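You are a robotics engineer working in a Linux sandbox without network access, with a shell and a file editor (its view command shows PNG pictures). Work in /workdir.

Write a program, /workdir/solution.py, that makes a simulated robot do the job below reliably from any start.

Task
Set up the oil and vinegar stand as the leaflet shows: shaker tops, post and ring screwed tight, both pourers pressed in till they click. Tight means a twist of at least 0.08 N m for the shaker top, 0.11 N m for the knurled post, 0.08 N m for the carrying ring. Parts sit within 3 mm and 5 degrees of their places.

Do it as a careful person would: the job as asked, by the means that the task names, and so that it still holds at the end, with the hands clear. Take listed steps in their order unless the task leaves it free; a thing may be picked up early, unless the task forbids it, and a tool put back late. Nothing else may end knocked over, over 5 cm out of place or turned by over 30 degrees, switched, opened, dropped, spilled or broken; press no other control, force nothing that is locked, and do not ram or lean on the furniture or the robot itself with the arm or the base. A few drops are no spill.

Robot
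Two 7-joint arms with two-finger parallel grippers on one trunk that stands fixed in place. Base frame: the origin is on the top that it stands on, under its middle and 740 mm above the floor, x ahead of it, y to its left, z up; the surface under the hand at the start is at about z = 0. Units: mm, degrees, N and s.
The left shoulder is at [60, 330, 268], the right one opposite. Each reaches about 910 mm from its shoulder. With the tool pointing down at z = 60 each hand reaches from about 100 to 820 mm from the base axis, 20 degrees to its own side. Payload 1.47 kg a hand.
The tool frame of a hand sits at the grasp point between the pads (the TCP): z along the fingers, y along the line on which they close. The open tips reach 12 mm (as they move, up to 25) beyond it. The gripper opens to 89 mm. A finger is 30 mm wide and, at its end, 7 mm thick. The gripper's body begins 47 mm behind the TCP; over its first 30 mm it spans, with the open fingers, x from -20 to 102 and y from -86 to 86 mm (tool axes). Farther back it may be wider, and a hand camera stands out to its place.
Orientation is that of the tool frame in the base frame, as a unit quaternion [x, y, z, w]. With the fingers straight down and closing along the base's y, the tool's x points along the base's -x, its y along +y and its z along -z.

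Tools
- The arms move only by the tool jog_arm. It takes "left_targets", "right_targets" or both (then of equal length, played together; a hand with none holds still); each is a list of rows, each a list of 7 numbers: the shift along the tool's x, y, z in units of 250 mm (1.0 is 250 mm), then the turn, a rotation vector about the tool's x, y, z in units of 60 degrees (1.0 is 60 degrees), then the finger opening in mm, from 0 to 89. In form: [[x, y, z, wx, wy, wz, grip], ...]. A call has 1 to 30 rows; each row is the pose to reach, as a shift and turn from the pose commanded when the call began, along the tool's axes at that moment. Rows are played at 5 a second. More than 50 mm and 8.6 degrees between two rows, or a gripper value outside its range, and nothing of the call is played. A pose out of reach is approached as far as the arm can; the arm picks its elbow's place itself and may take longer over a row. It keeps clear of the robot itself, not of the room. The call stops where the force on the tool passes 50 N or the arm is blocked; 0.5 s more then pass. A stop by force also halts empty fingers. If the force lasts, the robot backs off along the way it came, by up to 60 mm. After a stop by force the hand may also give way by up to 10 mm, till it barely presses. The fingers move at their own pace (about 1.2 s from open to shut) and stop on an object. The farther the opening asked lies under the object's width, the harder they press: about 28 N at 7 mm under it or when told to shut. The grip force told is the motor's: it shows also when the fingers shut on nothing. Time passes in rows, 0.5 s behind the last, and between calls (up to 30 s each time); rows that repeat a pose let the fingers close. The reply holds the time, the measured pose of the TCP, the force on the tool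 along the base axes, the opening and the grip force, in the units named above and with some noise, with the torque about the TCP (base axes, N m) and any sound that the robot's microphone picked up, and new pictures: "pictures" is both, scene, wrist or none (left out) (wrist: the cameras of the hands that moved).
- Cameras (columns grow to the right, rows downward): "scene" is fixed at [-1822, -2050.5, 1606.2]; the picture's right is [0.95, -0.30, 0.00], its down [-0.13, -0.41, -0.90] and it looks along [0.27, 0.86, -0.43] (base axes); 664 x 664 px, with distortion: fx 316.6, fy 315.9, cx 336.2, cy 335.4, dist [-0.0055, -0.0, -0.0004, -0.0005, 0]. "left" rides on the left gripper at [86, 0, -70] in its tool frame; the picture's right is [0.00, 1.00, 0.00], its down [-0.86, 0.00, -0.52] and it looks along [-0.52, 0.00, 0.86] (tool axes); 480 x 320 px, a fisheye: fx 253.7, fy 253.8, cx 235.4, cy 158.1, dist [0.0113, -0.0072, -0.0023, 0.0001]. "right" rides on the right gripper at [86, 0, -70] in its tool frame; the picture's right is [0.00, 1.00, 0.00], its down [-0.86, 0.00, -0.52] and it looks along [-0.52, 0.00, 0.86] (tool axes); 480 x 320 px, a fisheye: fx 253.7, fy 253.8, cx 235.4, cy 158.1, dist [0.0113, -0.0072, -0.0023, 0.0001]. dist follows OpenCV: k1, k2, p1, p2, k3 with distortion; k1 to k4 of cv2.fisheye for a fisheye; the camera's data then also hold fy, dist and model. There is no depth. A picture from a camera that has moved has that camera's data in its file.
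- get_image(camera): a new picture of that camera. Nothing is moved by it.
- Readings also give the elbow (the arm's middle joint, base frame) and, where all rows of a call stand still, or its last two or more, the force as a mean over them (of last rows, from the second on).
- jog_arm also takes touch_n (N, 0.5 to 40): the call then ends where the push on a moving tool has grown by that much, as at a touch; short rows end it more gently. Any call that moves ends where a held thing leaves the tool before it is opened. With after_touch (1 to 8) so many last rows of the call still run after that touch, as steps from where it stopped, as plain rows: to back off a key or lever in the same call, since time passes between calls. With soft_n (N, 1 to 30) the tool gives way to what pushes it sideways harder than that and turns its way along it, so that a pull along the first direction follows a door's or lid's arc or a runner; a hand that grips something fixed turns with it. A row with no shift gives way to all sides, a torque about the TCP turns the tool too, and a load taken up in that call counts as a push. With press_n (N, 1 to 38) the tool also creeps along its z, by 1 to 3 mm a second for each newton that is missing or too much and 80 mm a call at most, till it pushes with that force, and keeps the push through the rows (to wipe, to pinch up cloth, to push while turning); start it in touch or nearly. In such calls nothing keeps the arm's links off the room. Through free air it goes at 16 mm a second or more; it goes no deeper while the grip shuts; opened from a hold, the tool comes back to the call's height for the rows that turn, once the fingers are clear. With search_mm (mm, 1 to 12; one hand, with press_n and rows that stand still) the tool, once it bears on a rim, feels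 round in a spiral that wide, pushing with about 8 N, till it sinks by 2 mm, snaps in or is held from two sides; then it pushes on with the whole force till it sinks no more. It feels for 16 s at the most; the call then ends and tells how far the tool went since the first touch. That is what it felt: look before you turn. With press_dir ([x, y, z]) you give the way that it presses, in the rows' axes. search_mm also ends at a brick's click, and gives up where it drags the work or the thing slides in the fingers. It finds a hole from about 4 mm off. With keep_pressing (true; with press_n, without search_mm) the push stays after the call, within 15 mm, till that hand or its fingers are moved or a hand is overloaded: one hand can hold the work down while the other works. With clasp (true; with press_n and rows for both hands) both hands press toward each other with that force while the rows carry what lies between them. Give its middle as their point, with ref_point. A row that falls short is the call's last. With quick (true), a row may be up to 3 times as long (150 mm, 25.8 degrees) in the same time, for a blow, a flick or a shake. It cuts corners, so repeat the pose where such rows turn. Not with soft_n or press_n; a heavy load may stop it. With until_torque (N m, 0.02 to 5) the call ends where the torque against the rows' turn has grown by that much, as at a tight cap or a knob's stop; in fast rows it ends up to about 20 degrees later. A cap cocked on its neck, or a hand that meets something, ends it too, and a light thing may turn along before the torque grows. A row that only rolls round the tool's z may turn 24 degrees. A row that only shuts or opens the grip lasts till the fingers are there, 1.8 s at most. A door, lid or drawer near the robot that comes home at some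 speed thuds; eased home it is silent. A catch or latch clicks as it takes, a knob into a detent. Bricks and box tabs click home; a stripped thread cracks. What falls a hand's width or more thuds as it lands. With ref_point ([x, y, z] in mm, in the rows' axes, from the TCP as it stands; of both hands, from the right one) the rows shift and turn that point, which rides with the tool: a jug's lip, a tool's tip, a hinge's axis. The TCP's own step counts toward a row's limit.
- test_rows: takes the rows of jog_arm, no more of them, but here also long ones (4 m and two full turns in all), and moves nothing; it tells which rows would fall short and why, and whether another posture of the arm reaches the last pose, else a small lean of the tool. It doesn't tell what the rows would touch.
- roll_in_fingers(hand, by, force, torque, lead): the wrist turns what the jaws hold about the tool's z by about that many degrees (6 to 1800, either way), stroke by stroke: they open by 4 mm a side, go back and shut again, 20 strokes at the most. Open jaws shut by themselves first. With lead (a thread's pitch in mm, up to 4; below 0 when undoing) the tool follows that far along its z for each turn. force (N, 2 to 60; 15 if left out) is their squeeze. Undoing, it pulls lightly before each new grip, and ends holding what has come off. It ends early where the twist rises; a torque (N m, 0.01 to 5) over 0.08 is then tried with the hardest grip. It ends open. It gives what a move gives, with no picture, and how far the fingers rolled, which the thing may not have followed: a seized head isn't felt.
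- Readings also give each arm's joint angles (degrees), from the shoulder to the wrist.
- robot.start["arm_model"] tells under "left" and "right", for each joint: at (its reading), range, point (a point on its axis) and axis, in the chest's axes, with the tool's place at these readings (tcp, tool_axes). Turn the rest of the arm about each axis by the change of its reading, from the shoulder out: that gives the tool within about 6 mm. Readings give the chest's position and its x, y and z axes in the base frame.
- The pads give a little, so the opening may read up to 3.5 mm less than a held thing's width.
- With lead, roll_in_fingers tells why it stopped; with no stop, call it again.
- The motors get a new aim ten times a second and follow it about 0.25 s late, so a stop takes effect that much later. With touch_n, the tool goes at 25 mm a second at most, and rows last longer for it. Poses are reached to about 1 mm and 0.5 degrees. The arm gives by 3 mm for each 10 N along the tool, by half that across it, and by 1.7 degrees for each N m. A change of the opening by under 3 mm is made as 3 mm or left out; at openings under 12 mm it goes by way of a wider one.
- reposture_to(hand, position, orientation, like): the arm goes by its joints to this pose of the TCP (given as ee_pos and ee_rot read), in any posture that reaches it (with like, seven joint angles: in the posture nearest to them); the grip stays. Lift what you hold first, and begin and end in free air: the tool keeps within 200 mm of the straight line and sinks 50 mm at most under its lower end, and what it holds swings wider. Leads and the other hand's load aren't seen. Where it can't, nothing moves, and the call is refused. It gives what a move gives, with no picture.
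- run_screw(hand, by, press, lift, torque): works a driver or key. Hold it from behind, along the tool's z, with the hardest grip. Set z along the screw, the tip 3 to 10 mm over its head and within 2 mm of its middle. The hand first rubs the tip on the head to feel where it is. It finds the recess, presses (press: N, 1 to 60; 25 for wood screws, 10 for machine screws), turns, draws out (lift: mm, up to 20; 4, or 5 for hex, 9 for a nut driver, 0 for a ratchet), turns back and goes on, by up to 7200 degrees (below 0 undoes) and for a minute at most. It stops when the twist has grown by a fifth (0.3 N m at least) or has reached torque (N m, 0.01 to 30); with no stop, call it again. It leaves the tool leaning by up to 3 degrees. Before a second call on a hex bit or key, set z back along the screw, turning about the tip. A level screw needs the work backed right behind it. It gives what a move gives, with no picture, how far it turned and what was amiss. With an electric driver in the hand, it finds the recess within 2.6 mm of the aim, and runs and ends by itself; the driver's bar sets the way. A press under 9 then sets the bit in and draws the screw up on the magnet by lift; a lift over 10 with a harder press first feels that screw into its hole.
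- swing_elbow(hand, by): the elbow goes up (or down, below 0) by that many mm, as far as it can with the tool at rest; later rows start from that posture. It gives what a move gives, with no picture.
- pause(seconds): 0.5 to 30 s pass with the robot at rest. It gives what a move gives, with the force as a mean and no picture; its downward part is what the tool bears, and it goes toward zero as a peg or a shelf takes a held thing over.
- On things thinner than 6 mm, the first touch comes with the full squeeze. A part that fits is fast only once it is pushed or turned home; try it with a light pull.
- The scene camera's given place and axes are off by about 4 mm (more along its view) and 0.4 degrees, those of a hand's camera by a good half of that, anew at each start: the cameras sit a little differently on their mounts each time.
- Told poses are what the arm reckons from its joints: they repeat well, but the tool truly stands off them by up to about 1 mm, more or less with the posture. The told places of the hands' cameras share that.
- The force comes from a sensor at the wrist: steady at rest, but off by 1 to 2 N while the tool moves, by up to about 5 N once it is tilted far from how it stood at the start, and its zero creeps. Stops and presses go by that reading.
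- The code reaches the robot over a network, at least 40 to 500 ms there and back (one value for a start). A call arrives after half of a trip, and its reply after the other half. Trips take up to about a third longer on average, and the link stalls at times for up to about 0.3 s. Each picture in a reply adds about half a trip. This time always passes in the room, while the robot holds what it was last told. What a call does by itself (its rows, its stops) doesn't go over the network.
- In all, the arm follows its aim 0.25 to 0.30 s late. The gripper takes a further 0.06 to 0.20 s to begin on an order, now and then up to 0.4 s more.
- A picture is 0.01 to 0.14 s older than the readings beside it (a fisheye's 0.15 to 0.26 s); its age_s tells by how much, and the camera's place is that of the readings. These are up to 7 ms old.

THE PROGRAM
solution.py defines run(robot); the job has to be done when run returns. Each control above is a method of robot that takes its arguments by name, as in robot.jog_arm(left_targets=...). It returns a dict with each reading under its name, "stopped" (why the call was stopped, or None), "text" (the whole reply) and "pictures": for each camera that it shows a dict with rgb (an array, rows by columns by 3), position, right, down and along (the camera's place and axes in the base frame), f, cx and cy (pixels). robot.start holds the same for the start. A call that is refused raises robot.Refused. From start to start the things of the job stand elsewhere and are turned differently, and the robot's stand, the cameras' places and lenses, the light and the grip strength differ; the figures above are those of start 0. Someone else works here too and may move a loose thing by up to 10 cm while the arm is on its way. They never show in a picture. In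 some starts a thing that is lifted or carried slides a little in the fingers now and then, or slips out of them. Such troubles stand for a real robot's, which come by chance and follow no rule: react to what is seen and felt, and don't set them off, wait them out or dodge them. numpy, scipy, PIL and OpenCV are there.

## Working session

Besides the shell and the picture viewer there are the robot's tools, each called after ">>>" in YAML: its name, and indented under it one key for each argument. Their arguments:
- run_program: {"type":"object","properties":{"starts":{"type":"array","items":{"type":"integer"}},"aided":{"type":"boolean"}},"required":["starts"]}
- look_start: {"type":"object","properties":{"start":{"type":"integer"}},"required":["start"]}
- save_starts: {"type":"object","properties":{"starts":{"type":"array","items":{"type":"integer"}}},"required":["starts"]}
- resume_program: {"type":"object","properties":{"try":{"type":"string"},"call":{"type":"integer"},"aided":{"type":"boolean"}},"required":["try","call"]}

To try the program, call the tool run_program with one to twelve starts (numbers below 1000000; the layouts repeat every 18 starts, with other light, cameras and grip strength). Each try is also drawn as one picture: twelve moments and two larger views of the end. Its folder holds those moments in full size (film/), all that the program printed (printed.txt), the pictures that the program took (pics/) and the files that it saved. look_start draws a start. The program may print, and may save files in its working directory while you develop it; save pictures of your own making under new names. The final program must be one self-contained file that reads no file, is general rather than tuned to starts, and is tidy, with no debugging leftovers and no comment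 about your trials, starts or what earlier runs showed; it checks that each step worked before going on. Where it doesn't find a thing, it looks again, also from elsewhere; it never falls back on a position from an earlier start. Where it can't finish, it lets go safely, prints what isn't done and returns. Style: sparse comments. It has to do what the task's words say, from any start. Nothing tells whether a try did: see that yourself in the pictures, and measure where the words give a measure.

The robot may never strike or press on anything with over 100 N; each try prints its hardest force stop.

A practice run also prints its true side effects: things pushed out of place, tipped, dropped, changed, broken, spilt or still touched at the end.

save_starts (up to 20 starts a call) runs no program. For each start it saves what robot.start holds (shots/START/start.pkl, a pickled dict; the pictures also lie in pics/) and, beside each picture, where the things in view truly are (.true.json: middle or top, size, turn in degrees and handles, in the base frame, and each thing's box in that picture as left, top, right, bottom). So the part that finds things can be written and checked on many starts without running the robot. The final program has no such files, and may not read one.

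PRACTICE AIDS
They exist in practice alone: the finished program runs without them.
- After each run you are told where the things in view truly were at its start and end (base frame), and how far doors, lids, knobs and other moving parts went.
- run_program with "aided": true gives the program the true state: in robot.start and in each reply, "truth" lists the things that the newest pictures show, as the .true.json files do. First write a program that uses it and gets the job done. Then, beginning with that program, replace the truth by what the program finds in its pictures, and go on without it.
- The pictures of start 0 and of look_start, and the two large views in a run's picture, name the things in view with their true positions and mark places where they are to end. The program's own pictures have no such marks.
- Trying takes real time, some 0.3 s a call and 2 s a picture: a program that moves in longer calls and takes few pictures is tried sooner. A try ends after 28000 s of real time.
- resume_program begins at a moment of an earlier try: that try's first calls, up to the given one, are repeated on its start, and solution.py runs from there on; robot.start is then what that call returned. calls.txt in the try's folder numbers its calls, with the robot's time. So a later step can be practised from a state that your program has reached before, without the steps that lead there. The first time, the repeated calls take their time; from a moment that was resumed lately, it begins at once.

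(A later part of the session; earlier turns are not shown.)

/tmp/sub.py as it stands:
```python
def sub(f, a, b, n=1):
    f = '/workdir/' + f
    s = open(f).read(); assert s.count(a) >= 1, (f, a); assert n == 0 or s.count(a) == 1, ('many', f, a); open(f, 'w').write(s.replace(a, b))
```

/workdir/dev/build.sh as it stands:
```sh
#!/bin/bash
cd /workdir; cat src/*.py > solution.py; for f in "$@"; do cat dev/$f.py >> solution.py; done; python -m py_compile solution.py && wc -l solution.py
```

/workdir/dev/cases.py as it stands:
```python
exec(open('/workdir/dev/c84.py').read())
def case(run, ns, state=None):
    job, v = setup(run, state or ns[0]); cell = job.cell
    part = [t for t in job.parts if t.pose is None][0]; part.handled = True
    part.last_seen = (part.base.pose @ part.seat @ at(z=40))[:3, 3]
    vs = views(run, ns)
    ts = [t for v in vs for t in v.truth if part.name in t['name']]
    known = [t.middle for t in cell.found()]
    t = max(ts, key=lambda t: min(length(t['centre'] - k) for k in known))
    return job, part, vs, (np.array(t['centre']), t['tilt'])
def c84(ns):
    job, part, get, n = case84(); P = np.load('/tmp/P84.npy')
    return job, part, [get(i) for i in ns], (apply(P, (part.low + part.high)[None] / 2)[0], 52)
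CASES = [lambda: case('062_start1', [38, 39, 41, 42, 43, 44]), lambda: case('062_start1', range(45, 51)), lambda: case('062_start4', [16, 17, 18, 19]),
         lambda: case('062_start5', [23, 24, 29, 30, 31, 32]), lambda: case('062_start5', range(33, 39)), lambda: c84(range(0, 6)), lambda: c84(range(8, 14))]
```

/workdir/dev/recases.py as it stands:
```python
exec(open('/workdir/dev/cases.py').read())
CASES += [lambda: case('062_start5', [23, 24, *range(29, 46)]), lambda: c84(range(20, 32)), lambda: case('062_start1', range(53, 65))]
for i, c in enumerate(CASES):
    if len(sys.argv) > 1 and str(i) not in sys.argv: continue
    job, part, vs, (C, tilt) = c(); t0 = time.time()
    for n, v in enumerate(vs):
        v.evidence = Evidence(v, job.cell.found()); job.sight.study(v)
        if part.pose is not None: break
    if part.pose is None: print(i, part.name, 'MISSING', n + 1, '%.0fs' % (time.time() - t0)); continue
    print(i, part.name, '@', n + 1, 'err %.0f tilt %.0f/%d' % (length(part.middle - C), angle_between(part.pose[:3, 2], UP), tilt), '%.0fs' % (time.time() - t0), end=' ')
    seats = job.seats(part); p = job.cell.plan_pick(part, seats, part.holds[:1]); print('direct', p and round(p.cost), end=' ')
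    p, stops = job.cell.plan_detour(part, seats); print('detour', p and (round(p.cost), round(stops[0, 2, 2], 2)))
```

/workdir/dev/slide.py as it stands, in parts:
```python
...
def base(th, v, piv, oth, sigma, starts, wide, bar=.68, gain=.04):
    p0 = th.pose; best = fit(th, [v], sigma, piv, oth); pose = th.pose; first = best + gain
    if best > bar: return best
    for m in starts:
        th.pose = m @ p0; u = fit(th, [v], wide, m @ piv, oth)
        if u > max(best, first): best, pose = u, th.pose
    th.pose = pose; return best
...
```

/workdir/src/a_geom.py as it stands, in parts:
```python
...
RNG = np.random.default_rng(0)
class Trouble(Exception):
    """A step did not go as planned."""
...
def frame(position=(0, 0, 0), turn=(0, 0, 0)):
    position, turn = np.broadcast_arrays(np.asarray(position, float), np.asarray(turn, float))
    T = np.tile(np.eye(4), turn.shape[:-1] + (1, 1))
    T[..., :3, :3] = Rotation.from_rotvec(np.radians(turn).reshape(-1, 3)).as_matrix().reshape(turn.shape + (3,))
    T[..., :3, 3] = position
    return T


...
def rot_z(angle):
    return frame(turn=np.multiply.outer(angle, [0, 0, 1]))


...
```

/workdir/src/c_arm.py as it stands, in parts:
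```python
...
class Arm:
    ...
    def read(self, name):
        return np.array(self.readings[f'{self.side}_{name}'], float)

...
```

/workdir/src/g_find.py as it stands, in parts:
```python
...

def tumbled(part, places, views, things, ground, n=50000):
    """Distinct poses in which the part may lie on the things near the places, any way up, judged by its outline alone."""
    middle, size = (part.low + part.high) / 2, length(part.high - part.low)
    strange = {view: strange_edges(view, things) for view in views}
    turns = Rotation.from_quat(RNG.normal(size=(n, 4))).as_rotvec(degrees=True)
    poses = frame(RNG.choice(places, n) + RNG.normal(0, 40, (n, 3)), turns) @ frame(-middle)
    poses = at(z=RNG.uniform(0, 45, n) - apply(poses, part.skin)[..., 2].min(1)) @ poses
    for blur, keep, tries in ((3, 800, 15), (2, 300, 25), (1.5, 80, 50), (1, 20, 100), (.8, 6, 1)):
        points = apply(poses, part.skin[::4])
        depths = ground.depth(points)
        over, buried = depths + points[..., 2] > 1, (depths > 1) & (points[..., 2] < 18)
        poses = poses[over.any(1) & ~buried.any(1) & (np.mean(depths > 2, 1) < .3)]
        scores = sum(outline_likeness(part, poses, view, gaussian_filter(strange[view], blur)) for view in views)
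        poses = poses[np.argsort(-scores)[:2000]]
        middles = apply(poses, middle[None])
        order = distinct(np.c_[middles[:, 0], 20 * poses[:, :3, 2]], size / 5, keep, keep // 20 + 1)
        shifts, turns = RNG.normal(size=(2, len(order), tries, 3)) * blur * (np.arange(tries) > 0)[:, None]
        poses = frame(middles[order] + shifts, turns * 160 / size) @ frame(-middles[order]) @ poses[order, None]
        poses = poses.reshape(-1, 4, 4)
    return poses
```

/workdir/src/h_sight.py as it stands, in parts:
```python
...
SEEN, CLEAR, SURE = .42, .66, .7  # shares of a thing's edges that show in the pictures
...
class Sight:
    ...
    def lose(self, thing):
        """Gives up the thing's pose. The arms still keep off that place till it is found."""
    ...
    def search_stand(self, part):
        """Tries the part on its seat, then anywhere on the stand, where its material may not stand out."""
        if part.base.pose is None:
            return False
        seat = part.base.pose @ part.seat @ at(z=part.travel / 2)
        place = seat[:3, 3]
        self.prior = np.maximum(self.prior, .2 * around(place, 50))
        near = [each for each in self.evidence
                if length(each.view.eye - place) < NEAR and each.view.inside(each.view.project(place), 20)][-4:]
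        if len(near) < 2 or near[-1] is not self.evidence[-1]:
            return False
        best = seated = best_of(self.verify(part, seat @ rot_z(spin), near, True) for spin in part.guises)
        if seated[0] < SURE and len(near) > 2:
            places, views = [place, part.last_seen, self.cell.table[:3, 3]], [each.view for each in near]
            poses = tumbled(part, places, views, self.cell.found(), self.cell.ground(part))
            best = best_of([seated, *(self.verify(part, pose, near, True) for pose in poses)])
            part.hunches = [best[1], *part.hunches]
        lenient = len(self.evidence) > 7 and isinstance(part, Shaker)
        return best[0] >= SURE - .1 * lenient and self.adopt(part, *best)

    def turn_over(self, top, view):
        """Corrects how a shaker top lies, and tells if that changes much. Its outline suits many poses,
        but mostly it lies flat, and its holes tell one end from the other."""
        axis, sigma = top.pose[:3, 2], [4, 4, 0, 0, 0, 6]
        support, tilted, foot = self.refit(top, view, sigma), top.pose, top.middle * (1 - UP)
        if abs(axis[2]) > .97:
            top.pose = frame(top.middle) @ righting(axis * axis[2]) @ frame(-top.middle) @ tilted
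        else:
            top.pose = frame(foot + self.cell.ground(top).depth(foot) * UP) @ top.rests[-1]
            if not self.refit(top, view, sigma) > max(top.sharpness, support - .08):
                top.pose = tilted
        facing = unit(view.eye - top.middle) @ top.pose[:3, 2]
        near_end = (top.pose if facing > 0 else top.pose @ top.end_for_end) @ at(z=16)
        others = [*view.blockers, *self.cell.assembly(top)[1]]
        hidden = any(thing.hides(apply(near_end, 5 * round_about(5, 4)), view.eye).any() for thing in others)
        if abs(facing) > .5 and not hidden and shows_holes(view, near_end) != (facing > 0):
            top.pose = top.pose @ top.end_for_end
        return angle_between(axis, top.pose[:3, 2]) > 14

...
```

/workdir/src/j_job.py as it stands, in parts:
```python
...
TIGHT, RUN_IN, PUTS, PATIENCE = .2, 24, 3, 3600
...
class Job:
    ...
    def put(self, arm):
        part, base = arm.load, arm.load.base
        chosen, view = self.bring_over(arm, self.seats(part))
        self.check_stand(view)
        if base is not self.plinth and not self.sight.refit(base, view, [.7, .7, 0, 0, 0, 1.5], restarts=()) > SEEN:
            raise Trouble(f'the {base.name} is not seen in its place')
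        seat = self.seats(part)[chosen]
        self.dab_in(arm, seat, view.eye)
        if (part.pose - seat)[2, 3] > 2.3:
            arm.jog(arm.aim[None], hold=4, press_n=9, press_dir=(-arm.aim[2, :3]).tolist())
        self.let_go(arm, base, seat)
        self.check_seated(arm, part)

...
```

```bash
cd /workdir && awk "/^VIEW 47 /,/^VIEW 56 /" runs/068_start12/log.txt | cut -c1-170; awk "/DROP shaker top/,/RECOVERED/" runs/068_start8/log.txt | grep -v "^  [0-9]* [lr] rep" | cut -c1-170 | head -60
```

```text
VIEW 47 look right cpu 67
  found pourer 2 0.78 [ 430.1 -283.7   11. ] 90.0 truth [432.0, -285.0, 11.0] 86.0 90 err [-1.9  1.3  0. ]
  refound shaker top 2 0.73 [ 455.9 -224.1   13.1] 23.0 truth [457.0, -225.0, 9.0] -93.0 180 err [-1.1  0.9  4.1]
  526 l jog1  [418.3 266.3 487.2] q [ 10 -14   0  88   0 106   0] w 59.2 F [0.1 0.  1.4] Tz 0.01  
  528 r rep  [ 447.2 -539.3  393.4] q [-25  -7  -2  98  -2  88  34] w 88.7 F [-0.1 -0.3 -0.4] Tz 0.01  
  530 r rep  [ 243.1 -644.8  487. ] q [-59 -14   0  88   0 106   0] w 88.7 F [ 0.   0.3 -0.6] Tz 0.01  
  532 l rep  [531.7  40.6 339.5] q [ 36  14   1  82 -14  83 -31] w 59.2 F [ 0.  -0.5  1.2] Tz 0.02  
  534 l rep  [ 424.1 -233.   127.9] q [ 63  42   1  76 -27  60 -61] w 59.2 F [-0.2 -0.7  0.9] Tz 0.04  
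  535 l rep  [ 425.1 -233.2   88.2] q [ 63  45   1  78 -28  56 -59] w 59.2 F [-0.5 -0.4  0.8] Tz 0.02  
VIEW 48 look left cpu 69
    fit block 0.96 moved [-2.5 -0.8  0. ] [ 0.   0.  -0.4] truth [519.0, -218.0, 10.0] -47.0 0 err [-2.   0.3  0. ]
    fit knurled post 0.83 moved [-1.4 -1.5  0. ] [ 0.  0. -0.] truth [478.0, -174.0, 75.0] -47.0 0 err [-0.7 -0.2 -0.3]
    fit pourer 0.72 moved [-1.  -1.4  0. ] [ 0.  -0.   0.6] truth [432.0, -285.0, 11.0] 86.0 90 err [-2.8  0.2  0. ]
    fit shaker top 0.7 moved [-5.5 -4.6 -0. ] [0.  0.  1.2] truth [457.0, -225.0, 9.0] -93.0 180 err [-6.6 -3.7  4.1]
    fit shaker top 0.8 moved [4.7 3.6 0. ] [ 0.   0.  -0.3] truth [457.0, -225.0, 9.0] -93.0 180 err [-1.9 -0.2 -0.3]
  541 r jog1  [ 241.9 -645.5  487.6] q [-59 -14   0  88   0 106   0] w 58.9 F [-0.4  0.2 -0.5] Tz 0.00  
  542 l rep  [ 425.  -233.8  128.1] q [ 63  42   2  76 -28  60 -61] w 59.2 F [-0.3 -0.8  1.6] Tz 0.04  
  544 l rep  [533.9  43.  340.3] q [ 36  14   1  82 -14  83 -30] w 59.2 F [-0.2 -0.3  1.3] Tz 0.03  
  546 l rep  [418.  267.2 486.6] q [ 10 -14   0  88   0 106   0] w 59.2 F [ 0.  -0.9  0.9] Tz 0.01  
  548 r rep  [ 410.9 -534.7  322.4] q [-46  -4  -2 110  30  92 -55] w 58.9 F [-0.1  0.7 -0.6] Tz -0.01  
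  551 r rep  [ 475.1 -392.3  191.6] q [ -40    5    3  132   60   78 -111] w 58.9 F [-0.3  1.1  0.1] Tz -0.04  
  553 r rep  [ 420.  -284.7   50.3] q [ -28   15    3  153   90   65 -167] w 58.9 F [-0.7  1.3 -0.2] Tz -0.10  
VIEW 49 look right cpu 70
    fit block 0.92 moved [1.5 0.6 0. ] [0. 0. 0.] truth [519.0, -218.0, 10.0] -47.0 0 err [-0.5  1.   0. ]
    fit knurled post 0.86 moved [1.1 0.7 0. ] [0. 0. 0.] truth [478.0, -174.0, 75.0] -47.0 0 err [ 0.3  0.5 -0.3]
    fit pourer 0.54 moved [1.4 0.1 0. ] [ 0.  -0.  -0.9] truth [432.0, -285.0, 11.0] 86.0 90 err [-1.4 -0.2  0. ]
    fit pourer 0.58 moved [1.4 0.2 0. ] [ 0. -0. -1.] truth [432.0, -285.0, 11.0] 86.0 90 err [-1.4 -0.2  0. ]
    fit shaker top 0.55 moved [1.4 0.7 0. ] [-0. -0. -0.] truth [457.0, -225.0, 9.0] -93.0 180 err [-0.4  0.5 -0.3]
    fit shaker top 0.58 moved [1.4 0.7 0. ] [ 0. -0.  1.] truth [457.0, -225.0, 9.0] -93.0 180 err [-0.4  0.5 -0.3]
    fit shaker top 0.57 moved [0.1 0.1 0. ] [-0. -0.  0.] truth [457.0, -225.0, 9.0] -93.0 180 err [-0.4  0.6 -0.3]
    fit shaker top 0.56 moved [-0.  0.  0.] [-0. -0.  0.] truth [457.0, -225.0, 9.0] -93.0 180 err [-0.4  0.5 -0.3]
  557 r jog1  [ 428.4 -272.4   44.1] q [ -23   17    1  152   93   65 -168] w 58.9 F [-0.5  1.3 -0.2] Tz -0.07  
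  560 r jog9 {'touch_n': 7} [ 449.6 -236.8   26.2] q [ -19   22    5  149  102   62 -170] w 58.9 F [-0.7  1.1  0. ] Tz -0.10  
  562 r jog1  [ 449.7 -237.1   26.2] q [ -19   22    5  149  102   62 -170] w 32.8 F [-0.7  1.1  0. ] Tz -0.11  
  564 r jog5  [ 449.  -236.5   51.1] q [ -19   16    5  151  100   62 -166] w 32.8 F [-0.7  1.2 -0.6] Tz -0.09  
  566 r rep  [ 498.4 -318.5   88.1] q [ -25   14    4  140   81   59 -134] w 32.8 F [-0.4  1.3 -0.4] Tz -0.08  
  568 r rep  [ 504.9 -310.1   72.4] q [-15  22   0 120  44  65 -62] w 32.8 F [-0.2  0.8 -1. ] Tz 0.01  
  571 r rep  [ 539.9 -373.9   60.8] q [ -8  32   0 101   6  70  12] w 32.8 F [ 0.   0.6 -1. ] Tz 0.04  
VIEW 50 look right cpu 70
    fit shaker top 0.67 moved [-0.3 -0.2 -0.5] [-0.9 -2.1  0. ] truth [524.0, -368.0, 46.0] -115.0 91 err [-0.5  0.7 -0.5]
  576 r jog7 {'touch_n': 7} [ 539.6 -373.4   35.7] q [ -8  34   0 101   6  67  12] w 32.8 F [ 0.   0.6 -1. ] Tz 0.03  
  578 r jog21 {'touch_n': 5} [ 540.  -373.7   31.4] q [ -8  35   0 101   6  66  12] w 32.8 F [-0.4  0.7 -0.1] Tz 0.05 row 7 (right hand): the force on the tool changed by
  dab shaker top h 0.5 fit 0.5
  580 r jog1  [ 540.1 -373.7   31.3] q [ -8  35   0 101   7  66  12] w 42.8 F [ 0.1  0.6 -0.8] Tz 0.04  
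  582 r jog3  [ 561.  -383.2   86.9] q [-8 33 -1 93  6 76 12] w 42.8 F [ 0.1  0.6 -1. ] Tz 0.04  
  583 r jog1  [ 561.4 -382.9   86.9] q [-8 33 -1 93  6 76 12] w 58.9 F [ 0.1  0.7 -0.7] Tz 0.04  
  586 r rep  [ 541.  -374.1   90.9] q [ -6  20   0 113   3  58 -74] w 58.9 F [ 0.1  0.5 -0.2] Tz 0.01  
  589 r rep  [ 508.5 -360.5   95.6] q [  -7    7    3  133   -1   39 -160] w 58.9 F [-0.3 -0.1 -0.4] Tz 0.00  
VIEW 51 look right cpu 70
    fit shaker top 0.15 moved [-8.7  2.9  0. ] [-0. -0. -0.] truth [503.0, -359.0, 9.0] -174.0 180 err [12.  -4.9  7.4]
    fit shaker top 0.51 moved [-22.6   9.    0. ] [-0.  -0.  -1.7] truth [503.0, -359.0, 9.0] -174.0 180 err [-1.8  1.4  7.4]
    fit block 0.98 moved [ 0.1 -0.3  0. ] [0. 0. 0.] truth [519.0, -218.0, 10.0] -47.0 0 err [-0.4  0.7  0. ]
    fit carrying ring 0.91 moved [ 0.5 -0.1  0. ] [ 0.   0.  -1.5] truth [446.0, -424.0, 7.0] 39.0 98 err [ 0.3  0.5 -0.3]
    fit shaker top 0.42 moved [0.4 0.5 0. ] [ 0.  -0.   0.8] truth [503.0, -359.0, 9.0] -174.0 180 err [-1.4  1.8  7.4]
    fit shaker top 0.46 moved [0.3 0.8 0. ] [-0.  -0.   3.4] truth [503.0, -359.0, 9.0] -174.0 180 err [-1.8  1.8  7.4]
    fit shaker top 0.52 moved [0.1 0.3 0. ] [ 0.   0.  -0.1] truth [503.0, -359.0, 9.0] -174.0 180 err [-1.7  1.7 -0.3]
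    fit shaker top 0.54 moved [-0.   0.4  0. ] [0.  0.  3.2] truth [503.0, -359.0, 9.0] -174.0 180 err [-1.8  1.8 -0.3]
    fit shaker top 0.46 moved [0.4 0.6 0. ] [ 0.  -0.   2.6] truth [503.0, -359.0, 9.0] -174.0 180 err [-1.6  1.7  7.4]
    fit shaker top 0.48 moved [0.4 0.7 0. ] [ 0.  -0.   3.1] truth [503.0, -359.0, 9.0] -174.0 180 err [-1.6  1.7  7.4]
  593 r jog1  [ 508.9 -361.    95.7] q [  -7    7    3  132   -1   39 -160] w 58.9 F [-0.4  0.3 -0.2] Tz 0.01  
  594 r rep  [ 486.3 -351.6   95.5] q [  -6    4    3  137   -1   38 -160] w 58.9 F [-0.1  0.3 -0.4] Tz 0.00  
VIEW 52 look right cpu 71
    fit block 1.0 moved [-0.3 -0.2  0. ] [ 0.   0.  -0.1] truth [519.0, -218.0, 10.0] -47.0 0 err [-0.7  0.4  0. ]
    fit carrying ring 0.9 moved [-0.2  0.2  0. ] [ 0.   0.  -0.3] truth [446.0, -424.0, 7.0] 39.0 98 err [ 0.1  0.6 -0.3]
    fit pourer 0.7 moved [-0.   0.6  0. ] [ 0.   0.  -0.5] truth [432.0, -285.0, 11.0] 86.0 90 err [-1.5  0.1  0. ]
    fit shaker top 0.52 moved [ 1.7 -0.7  0. ] [-0.   0.   2.3] truth [503.0, -359.0, 9.0] -174.0 180 err [-0.   0.7  7.4]
    fit shaker top 0.49 moved [ 1.4 -1.   0. ] [-0.  -0.   1.2] truth [503.0, -359.0, 9.0] -174.0 180 err [-0.3  0.6  7.4]
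    fit shaker top 0.51 moved [-2.3  1.1  0. ] [0.  0.  0.3] truth [503.0, -359.0, 9.0] -174.0 180 err [-2.4  1.8 -0.3]
    fit shaker top 0.55 moved [-2.3  1.1  0. ] [ 0.  0. -4.] truth [503.0, -359.0, 9.0] -174.0 180 err [-2.4  1.8 -0.3]
  598 r jog1  [ 486.6 -351.8   95.4] q [  -6    4    3  137   -1   38 -160] w 58.9 F [ 0.1  0.1 -0.4] Tz -0.01  
  601 r rep  [ 501.3 -356.4   96.1] q [ -2   6  -1 134   0  39 -72] w 58.9 F [-0.2  0.5 -0.6] Tz 0.00  
  604 r rep  [ 515.  -362.7   96.1] q [ -3   8  -1 131  -1  40  16] w 58.9 F [-0.1  0.4 -0.6] Tz 0.00  
VIEW 53 look right cpu 72
    fit block 0.9 moved [0.9 0.7 0. ] [0. 0. 0.] truth [519.0, -218.0, 10.0] -47.0 0 err [0.2 1.1 0. ]
    fit carrying ring 0.98 moved [0.2 1.  0. ] [ 0.  -0.  -0.1] truth [446.0, -424.0, 7.0] 39.0 98 err [ 0.3  1.6 -0.3]
    fit shaker top 0.43 moved [ 4.6 -0.2  0. ] [ 0.   0.  -5.2] truth [503.0, -359.0, 9.0] -174.0 180 err [ 4.  -0.   7.3]
    fit shaker top 0.51 moved [4.5 1.1 0. ] [  0.   -0.  -18.1] truth [503.0, -359.0, 9.0] -174.0 180 err [ 2.9 -0.3  7.3]
    fit shaker top 0.56 moved [0.2 0.4 0. ] [0.  0.  0.3] truth [503.0, -359.0, 9.0] -174.0 180 err [ 3.2  0.  -0.4]
    fit shaker top 0.54 moved [0.2 0.3 0. ] [ 0.   0.  -3.5] truth [503.0, -359.0, 9.0] -174.0 180 err [ 3.1 -0.1 -0.3]
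  608 r jog1  [ 515.1 -362.7   96.2] q [ -3   8  -1 131  -1  40  16] w 58.9 F [-0.1  0.4 -0.4] Tz -0.01  
  610 r rep  [ 504.  -356.4   96.3] q [ -9   6   5 133  -2  39 -63] w 58.9 F [-0.2  0.3 -0.3] Tz 0.00  
  613 r rep  [ 493.5 -349.5   95.5] q [  -4    5    2  136   -2   39 -143] w 58.9 F [ 0.1  0.4 -0.4] Tz 0.00  
VIEW 54 look right cpu 72
    fit block 0.98 moved [-0.5 -0.3  0. ] [ 0.   0.  -0.1] truth [519.0, -218.0, 10.0] -47.0 0 err [-0.3  0.8  0. ]
    fit carrying ring 0.9 moved [-0.2 -1.   0. ] [ 0.  -0.  -0.1] truth [446.0, -424.0, 7.0] 39.0 98 err [ 0.   0.6 -0.3]
    fit shaker top 0.36 moved [-3.1  1.8  0. ] [ 0.  -0.   0.6] truth [503.0, -359.0, 9.0] -174.0 180 err [0.  1.2 7.4]
    fit shaker top 0.42 moved [-3.4  1.7  0. ] [-0. -0.  1.] truth [503.0, -359.0, 9.0] -174.0 180 err [-0.3  1.1  7.4]
    fit shaker top 0.53 moved [-1.5  1.5  0. ] [ 0.   0.  -0.2] truth [503.0, -359.0, 9.0] -174.0 180 err [-1.8  2.6 -0.3]
    fit shaker top 0.57 moved [-1.3  1.8  0. ] [ 0.   0.  -1.4] truth [503.0, -359.0, 9.0] -174.0 180 err [-1.6  2.9 -0.4]
  617 r jog1  [ 493.6 -349.6   95.5] q [  -4    5    2  136   -2   39 -143] w 58.9 F [ 0.1  0.2 -0.3] Tz -0.01  
  620 r rep  [ 512.5 -365.    93. ] q [ -6  12   0 125   3  49 -60] w 58.9 F [ 0.   0.5 -0.5] Tz 0.01  
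  623 r rep  [ 529.  -378.1   90.1] q [ -7  20  -1 114   8  59  23] w 58.9 F [ 0.3  0.  -0.8] Tz 0.01  
VIEW 55 look right cpu 73
    fit shaker top 0.57 moved [-2.4  2.8  0. ] [-0.   0.  -0.7] truth [503.0, -359.0, 9.0] -174.0 180 err [-3.   4.   7.3]
    fit shaker top 0.64 moved [-2.5  2.7  0. ] [-0.   0.  -0.5] truth [503.0, -359.0, 9.0] -174.0 180 err [-3.1  3.9  7.3]
    fit block 0.97 moved [0.6 0.4 0. ] [ 0.   0.  -0.1] truth [519.0, -218.0, 10.0] -47.0 0 err [0.3 1.2 0. ]
    fit carrying ring 0.87 moved [-0.4  0.7  0. ] [ 0.  -0.   0.2] truth [446.0, -424.0, 7.0] 39.0 98 err [-0.3  1.3 -0.3]
    fit pourer 0.77 moved [ 0.9 -0.4  0. ] [0.  0.  1.4] truth [432.0, -285.0, 11.0] 86.0 90 err [-0.6  0.5  0. ]
    fit shaker top 0.58 moved [0.  0.3 0. ] [-0.  -0.  -0.6] truth [503.0, -359.0, 9.0] -174.0 180 err [-3.1  4.1  7.3]
    fit shaker top 0.6 moved [0.1 0.2 0. ] [ 0.  -0.  -0.6] truth [503.0, -359.0, 9.0] -174.0 180 err [-3.1  4.1  7.3]
    fit shaker top 0.56 moved [ 5.6 -4.6  0. ] [ 0.   0.  -0.2] truth [503.0, -359.0, 9.0] -174.0 180 err [ 2.5 -0.5 -0.3]
    fit shaker top 0.55 moved [ 5.8 -4.8  0. ] [0.  0.  1.9] truth [503.0, -359.0, 9.0] -174.0 180 err [ 2.7 -0.7 -0.3]
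  627 r jog1  [ 528.8 -378.1   90. ] q [ -8  20  -1 114   8  59  23] w 58.9 F [ 0.   0.5 -0.5] Tz 0.01  
  630 r rep  [ 509.  -363.    93.4] q [ -7  12   2 125   3  49 -59] w 58.9 F [ 0.   0.2 -0.7] Tz 0.00  
  633 r rep  [ 487.5 -344.9   95.9] q [  -4    4    3  137   -1   39 -143] w 58.9 F [ 0.   0.5 -0.3] Tz 0.00  
VIEW 56 look right cpu 73
  DROP shaker top
  dropped
  204 r jog2  [241.9 -75.4 174.6] q [ 50 -28   4 152   2  56 -22] w 46.4 F [-0.3 -0.2  0.4] Tz 0.00  
  206 r jog1  [242.  -75.3 174.7] q [ 50 -28   4 152   2  56 -22] w 88.8 F [-0.3  0.   0.1] Tz 0.00  
    cal 0.65 [ 2.3 -3.1 -3. ]
    cal 0.65 [ 2.3 -3.1 -2.9]
    cal 0.65 [ 2.3 -3.1 -3. ]
VIEW 18 look right cpu 17
VIEW 19 look right cpu 17
VIEW 20 look right cpu 20
VIEW 21 look right cpu 24
  refound shaker top 4 0.75 [222.4 -53.9  31.6] 19.0 truth [221.0, -55.0, 29.0] -146.0 180 err [1.4 1.1 2.6]
  228 r jog1  [294.3 -92.9 230.9] q [ 41 -32   0 148   8  58 -53] w 58.8 F [ 0.  -0.2  0.2] Tz 0.01  
VIEW 22 look right cpu 27
    fit plinth 0.83 moved [-0.5  0.7  0. ] [ 0.  0. -0.] truth [251.0, -32.0, 20.0] -45.0 0 err [-0.2  0.5 22.2]
    fit shaker top 0.5 moved [1.5 0.8 0. ] [ 0.   0.  -0.1] truth [221.0, -55.0, 29.0] -146.0 180 err [2.9 1.9 2.6]
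    fit shaker top 0.43 moved [1.2 0.6 0. ] [ 0.   0.  -2.9] truth [221.0, -55.0, 29.0] -146.0 180 err [2.7 1.6 2.6]
    fit shaker top 0.44 moved [ 0.4 -3.   0. ] [ 0.  0. -0.] truth [221.0, -55.0, 29.0] -146.0 180 err [ 3.2 -1.1 -1.9]
    fit shaker top 0.47 moved [ 0.4 -3.   0. ] [ 0.  0. -0.] truth [221.0, -55.0, 29.0] -146.0 180 err [ 3.2 -1.2 -1.9]
    fit shaker top 0.56 moved [-0.1  0.4  0. ] [-0. -0. -0.] truth [221.0, -55.0, 29.0] -146.0 180 err [2.8 2.3 2.6]
    fit shaker top 0.6 moved [-0.4  0.   0. ] [-0. -0. -0.] truth [221.0, -55.0, 29.0] -146.0 180 err [2.5 1.9 2.6]
  232 r jog1  [229.5 -36.1  94.6] q [ 61  -1   3 140  -6  56 -92] w 58.8 F [-0.5 -0.3  0.4] Tz 0.03  
  234 r jog9 {'touch_n': 7} [228.  -48.9  51.5] q [ 60   4   2 144  -8  48 -91] w 58.8 F [ 0.  -0.2  0.4] Tz 0.01  
  236 r jog1  [228.3 -49.3  54. ] q [ 60   3   2 144  -8  49 -91] w 34.4 F [ 0.3 -4.3  9.3] Tz 0.04  
  238 r jog5  [228.1 -48.2  76.4] q [ 60   0   3 143  -7  52 -92] w 34.4 F [-0.2 -0.2  0.2] Tz 0.01  
VIEW 23 look right cpu 28
    fit shaker top 0.46 moved [ 0.2 -0.1 -2.6] [ 2.2  1.3 -0. ] truth [258.0, -87.0, 103.0] 177.0 160 err [ 0.1 -2.7  3.6]
    fit shaker top 0.46 moved [ 4.5 -7.8 -4.3] [-1.2 -0.7 -0. ] truth [258.0, -87.0, 103.0] 177.0 160 err [ 0.2 -2.9 -1.1]
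    fit shaker top 0.43 moved [ 3.1 -4.9 -3.1] [-7.5 -4.3 -0.1] truth [258.0, -87.0, 103.0] 177.0 160 err [-1.8  0.9 -8. ]
    fit shaker top 0.5 moved [ 1.5 -2.1 -3.7] [-7.  -4.  -0.1] truth [258.0, -87.0, 103.0] 177.0 160 err [ 0.6 -3.4 -0.7]
    fit shaker top 0.52 moved [ 1.8 -2.9  2.9] [-5.8 -3.3 -0. ] truth [258.0, -87.0, 103.0] 177.0 160 err [ 1.1 -4.4 -2. ]
    fit shaker top 0.5 moved [-2.5  4.4 -5.6] [-1.7 -1.  -0. ] truth [258.0, -87.0, 103.0] 177.0 160 err [ 1.1 -4.6 -2.5]
    fit shaker top 0.45 moved [-1.2  2.4  1.8] [-6.8 -3.9 -0.1] truth [258.0, -87.0, 103.0] 177.0 160 err [ 1.9 -5.8 -3.1]
    fit plinth 0.72 moved [ 0.2 -0.2  0. ] [ 0.   0.  -0.1] truth [251.0, -32.0, 20.0] -45.0 0 err [-0.   0.3 22.5]
    fit pepper shaker 0.75 moved [-0.2 -0.   0. ] [0.  0.  0.4] truth [257.0, -90.0, 49.0] 45.0 0 err [ 0.3  0.5 -0. ]
  243 r jog2  [255.8 -86.6 120. ] q [ 56 -14   4 151 -17  54 -48] w 34.4 F [-0.4  0.   0.4] Tz 0.02  
  244 r jog2 {'touch_n': 7} [255.9 -86.9 115. ] q [ 56 -14   4 151 -18  53 -48] w 34.4 F [-0.1 -0.1  0.6] Tz 0.01 row 2 (right hand): the force on the tool changed by as 
  dab shaker top h 14.8 fit 12.3
  245 r jog1  [255.4 -87.2 122.5] q [ 56 -15   4 150 -17  54 -48] w 34.4 F [-0.3 -0.2  0.2] Tz 0.02  
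  246 r jog1  [254.6 -85.  120.2] q [ 56 -14   5 150 -17  54 -48] w 34.4 F [-0.3 -0.3 -0.1] Tz 0.02  
  247 r jog2 {'touch_n': 7} [254.9 -85.4 114.7] q [ 56 -13   5 150 -18  53 -48] w 34.0 F [-0.4 -0.2  0.8] Tz 0.02 row 2 (right hand): the force on the tool changed by as 
  dab shaker top h 14.5 fit 12.0
  248 r jog1  [254.7 -85.9 123. ] q [ 56 -14   5 150 -17  55 -49] w 34.0 F [-0.2  0.1  0.1] Tz 0.01  
  249 r jog1  [255.7 -87.8 119.7] q [ 56 -14   5 151 -18  54 -48] w 34.0 F [-0.2  0.2  0.5] Tz 0.01  
  250 r jog2 {'touch_n': 7} [256.6 -88.3 114.7] q [ 56 -13   5 151 -18  53 -48] w 34.0 F [-0.3 -0.1  1.1] Tz 0.01 row 2 (right hand): the force on the tool changed by as 
  dab shaker top h 14.5 fit 12.0
  251 r jog1  [255.5 -88.3 122.7] q [ 56 -15   5 150 -18  54 -48] w 34.0 F [-0.7 -0.5 -0.3] Tz 0.04  
  252 r jog1  [253.9 -87.1 119.6] q [ 56 -14   4 150 -17  54 -49] w 34.0 F [ 0.  -0.3  0.3] Tz 0.01  
  253 r jog2 {'touch_n': 7} [253.8 -86.8 114.5] q [ 56 -13   5 151 -17  53 -48] w 34.0 F [-1.6 -1.4  5.8] Tz 0.02  
  255 r jog13 {'touch_n': 5} [254.8 -87.1 109.1] q [ 56 -13   5 151 -18  52 -48] w 32.8 F [ 0.7 -0.1  1.2] Tz 0.01 row 7 (right hand): the force on the tool changed by as
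  dab shaker top h 8.9 fit 6.3
  256 r jog1  [254.1 -87.6 117.4] q [ 56 -14   5 151 -17  54 -48] w 32.8 F [-0.2 -0.3  0.1] Tz 0.02  
  257 r jog1  [255.9 -86.6 119.7] q [ 56 -14   5 150 -18  54 -48] w 32.8 F [-0.2 -0.2  0.2] Tz 0.00  
  258 r jog2 {'touch_n': 7} [256.1 -86.3 112.6] q [ 55 -13   5 151 -18  52 -47] w 32.8 F [-0.2 -0.3  0.1] Tz 0.02  
  260 r jog13 {'touch_n': 5} [256.4 -86.4 109.2] q [ 55 -12   5 151 -18  52 -47] w 32.8 F [-0.4 -0.3  0.7] Tz 0.02 row 5 (right hand): the force on the tool changed by as
  dab shaker top h 9.0 fit 6.5
  260 r jog1  [256.3 -86.6 117. ] q [ 55 -14   5 151 -18  53 -48] w 32.8 F [-0.2 -0.2  0.1] Tz 0.01  
  261 r jog1  [253.1 -85.9 119.1] q [ 56 -14   5 151 -18  54 -48] w 32.8 F [-0.3  0.   0. ] Tz 0.01  
  262 r jog2 {'touch_n': 7} [253.5 -86.3 112.5] q [ 55 -13   5 151 -18  52 -48] w 32.8 F [-0.4 -0.2 -0.1] Tz 0.02  
  264 r jog13 {'touch_n': 5} [253.7 -85.8 109.2] q [ 55 -13   6 151 -18  52 -47] w 32.8 F [-0.6 -0.3  0.4] Tz 0.03 row 6 (right hand): the force on the tool changed by as
```

```bash
cd /workdir && python - <<'E'
exec(open('/tmp/sub.py').read())
sub('src/h_sight.py', "> max(top.sharpness, support - .08):", "> max(SEEN, support - .08):")
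sub('src/j_job.py', "            raise Trouble(f'the {base.name} is not seen in its place')\n",
 "            raise Trouble(f'the {base.name} is not seen in its place') if self.puts < PUTS else self.sight.lose(base)\n")
sub('src/g_find.py', '''def tumbled(part, places, views, things, ground, n=50000):
    """Distinct poses in which the part may lie on the things near the places, any way up, judged by its outline alone."""''',
'''def tumbled(part, seat, places, views, things, ground, n=50000):
    """Distinct poses in which the part may perch on its seat, or lie any way up on the things near the places,
    judged by its outline alone."""''')
sub('src/g_find.py', '''    for blur, keep, tries in ((3, 800, 15)''', '''    perches = seat + RNG.normal([0, 0, part.overlap], 6, (n // 10, 3))
    poses = np.vstack([poses, frame(perches, RNG.normal(0, 12, perches.shape)) @ rot_z(RNG.uniform(0, 360, len(perches)))])
    for blur, keep, tries in ((3, 800, 15)''')
sub('src/h_sight.py', "tumbled(part, places, views,", "tumbled(part, place, places, views,")
E
grep -n "DROP\|GIVE\|RECOV" runs/068_start6/log.txt; awk '/DROP pourer/,0' runs/068_start6/log.txt | grep VIEW | head -3; head -30 dev/restudy.py; cat dev/c84.py | head -20
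```

```text
320:  DROP oil bottle
759:RECOVERED oil bottle 11
786:  DROP vinegar bottle
843:  RECOVERED vinegar bottle 6
915:  DROP pourer
1027:GIVE UP pourer [([380.0, -129.0, 167.0], 0), ([302.0, -41.0, 151.0], 0)]
VIEW 61 look right cpu 57
VIEW 62 look right cpu 58
VIEW 63 look right cpu 58
exec(open('/workdir/dev/load.py').read()); exec(open('/workdir/dev/truthpose.py').read())
if os.environ.get('PATCH'): exec(open(os.environ['PATCH']).read())
def job_for(s):
    st = pickle.load(open(f'/workdir/shots/{s % 18}/start.pkl', 'rb'))
    return Job(type('R', (), dict(start=st, Refused=Exception)))
def err(th, vs):
    ts = [t for v in vs for t in v.truth if th.name in t['name']]
    if not ts: return -1
    return min(length((th.pose - true_pose(t))[:3, 3]) if th.name == 'leaflet' else length((t['centre'] - th.middle)[:2]) for t in ts)
if __name__ == '__main__':
  for run in sys.argv[1:]:
    for folder in sorted(glob.glob(f'/workdir/runs/{run}*')):
        s = int(folder.split('start')[-1]); job = job_for(s); cell, sight = job.cell, job.sight; t0 = time.time()
        vs = []; line = {}
        for f in sorted(glob.glob(folder + '/v???.pkl'))[:14]:
            v = load_view(f)
            if v.d['why'] in ('pick', 'bring_over'): break
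            vs.append(v); v.evidence = Evidence(v, cell.found()); sight.study(v)
            for th in cell.found(): line.setdefault(th, len(vs))
            if len(cell.found()) == len(cell.things): break
        out = [f"{th.name.split()[-1] if th.name != 'shaker top' else 'top'}@{line[th]}:{err(th, vs):.0f}" + '!!!' * int(err(th, vs) > 9) if th in line else th.name + ' MISSING' for th in cell.things]
        print(os.path.basename(folder), len(vs), f'{time.time() - t0:.0f}s', ' '.join(out), flush=True)
exec(open('/workdir/dev/setup.py').read())
def case84():
    job, v = setup('061_start84', 1); cell, sight = job.cell, job.sight
    mounts = {}
    for w in views('060_start84', range(1, 12)): mounts[w.d['side']] = (inv(told_pose(w.d['picture'])) @ w.pose, inv(told_pose(w.d['picture'])) @ w.d['tcp'])
    fs = sorted((f for f in glob.glob('/workdir/runs/059_start84/pics/*.png') if 'scene' not in f), key=lambda f: int(os.path.basename(f).split('_')[0]))[10:-2]
    def get(i):
        f = fs[i]; j = json.load(open(f.replace('.png', '.json'))); j['rgb'] = cv2.imread(f)[..., ::-1]
        side = 'left' if 'left' in f else 'right'; arm = cell.arms[side == 'right']; tcp = told_pose(j) @ mounts[side][1]
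        blockers = [Thing('hand', hand_solids(88.7), tcp), cell.trunk]
        for each in cell.arms:
            c, r = each.balls(arm.solve(tcp)[0] if each is arm else each.parked[None], 88)
            s = [drum(r, z - r, z + r, WHITE, x, y) for (x, y, z), r in zip(c[0], r)]
            blockers.append(Thing('arm', s[:12] if each is arm else s, at()))
        return View(j, told_pose(j) @ mounts[side][0], blockers)
    part = job.parts[0]; part.handled = True; part.last_seen = np.array([265, -96, 90.])
    return job, part, get, len(fs)
```

```bash
cd /workdir && export OMP_NUM_THREADS=1 && dev/build.sh && cat dev/load.py | head -12; sed -i "s/^for i, c in enumerate(CASES):/CASES += [lambda: case('068_start6', range(61, 73)), lambda: case('068_start6', range(73, 85))]\nfor i, c in enumerate(CASES):/" dev/recases.py && (timeout 560 python dev/recases.py 10 11 0 1 2 3 > /tmp/a.txt 2>&1 & timeout 560 python dev/recases.py 4 5 6 7 8 9 > /tmp/b.txt 2>&1; wait; cat /tmp/a.txt /tmp/b.txt)
```

```text
1837 solution.py
import glob, pickle, json, time, sys, os
for _f in sorted(glob.glob('/workdir/src/*.py')): exec(compile(open(_f).read(), _f, 'exec'))
np.set_printoptions(precision=2, suppress=True, linewidth=200)
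def overlay(view, things, others=(), s=4, crop=None, gamma=.7, pad=14, rot=True):
    im = (255 * (np.clip(np.exp(view.image / 130) - 30, 0, 255) / 255) ** gamma).astype(np.uint8)[..., ::-1]
    im = cv2.resize(im, None, fx=s, fy=s, interpolation=cv2.INTER_CUBIC); allp = []
    for t in things:
        P = view.visible_edges(t, [o for o in others if o is not t])
        if not len(P): continue
        uv, n, c = view.across_edges(t.pose, P, 3); off, st = nearest_edge(c); allp.append(uv)
        for p, o, k in zip(uv, off, st):
            cv2.circle(im, tuple(np.rint((p + .5) * s - .5).astype(int).tolist()), 1, (0, 255, 0) if abs(o) < 1 and k > 7 else (0, 0, 255), -1)
0 shaker top @ 3 err 1 tilt 135/141 4s direct None detour (21, np.float64(-0.02))
1 shaker top @ 4 err 2 tilt 50/131 7s direct 16 detour (15, np.float64(1.0))
2 shaker top MISSING 4 17s
3 shaker top @ 2 err 69 tilt 2/135 0s direct 21 detour (15, np.float64(1.0))
10 pourer @ 3 err 4 tilt 2/0 4s direct None detour (27, np.float64(0.0))
11 pourer @ 4 err 2 tilt 1/0 7s direct None detour (25, np.float64(0.0))
4 shaker top @ 5 err 2 tilt 47/135 11s direct 41 detour (34, np.float64(-0.02))
5 salt shaker @ 3 err 1 tilt 51/52 6s direct 32 detour (17, np.float64(1.0))
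6 salt shaker @ 3 err 3 tilt 57/52 6s direct 36 detour (19, np.float64(1.0))
7 shaker top @ 3 err 3 tilt 48/135 5s direct 36 detour (40, np.float64(-0.02))
8 salt shaker @ 3 err 4 tilt 58/52 5s direct 33 detour (23, np.float64(1.0))
9 shaker top @ 3 err 2 tilt 130/131 5s direct None detour (22, np.float64(-0.02))
```

```bash
cd /workdir && dev/build.sh aid drop
```

```text
1975 solution.py
```

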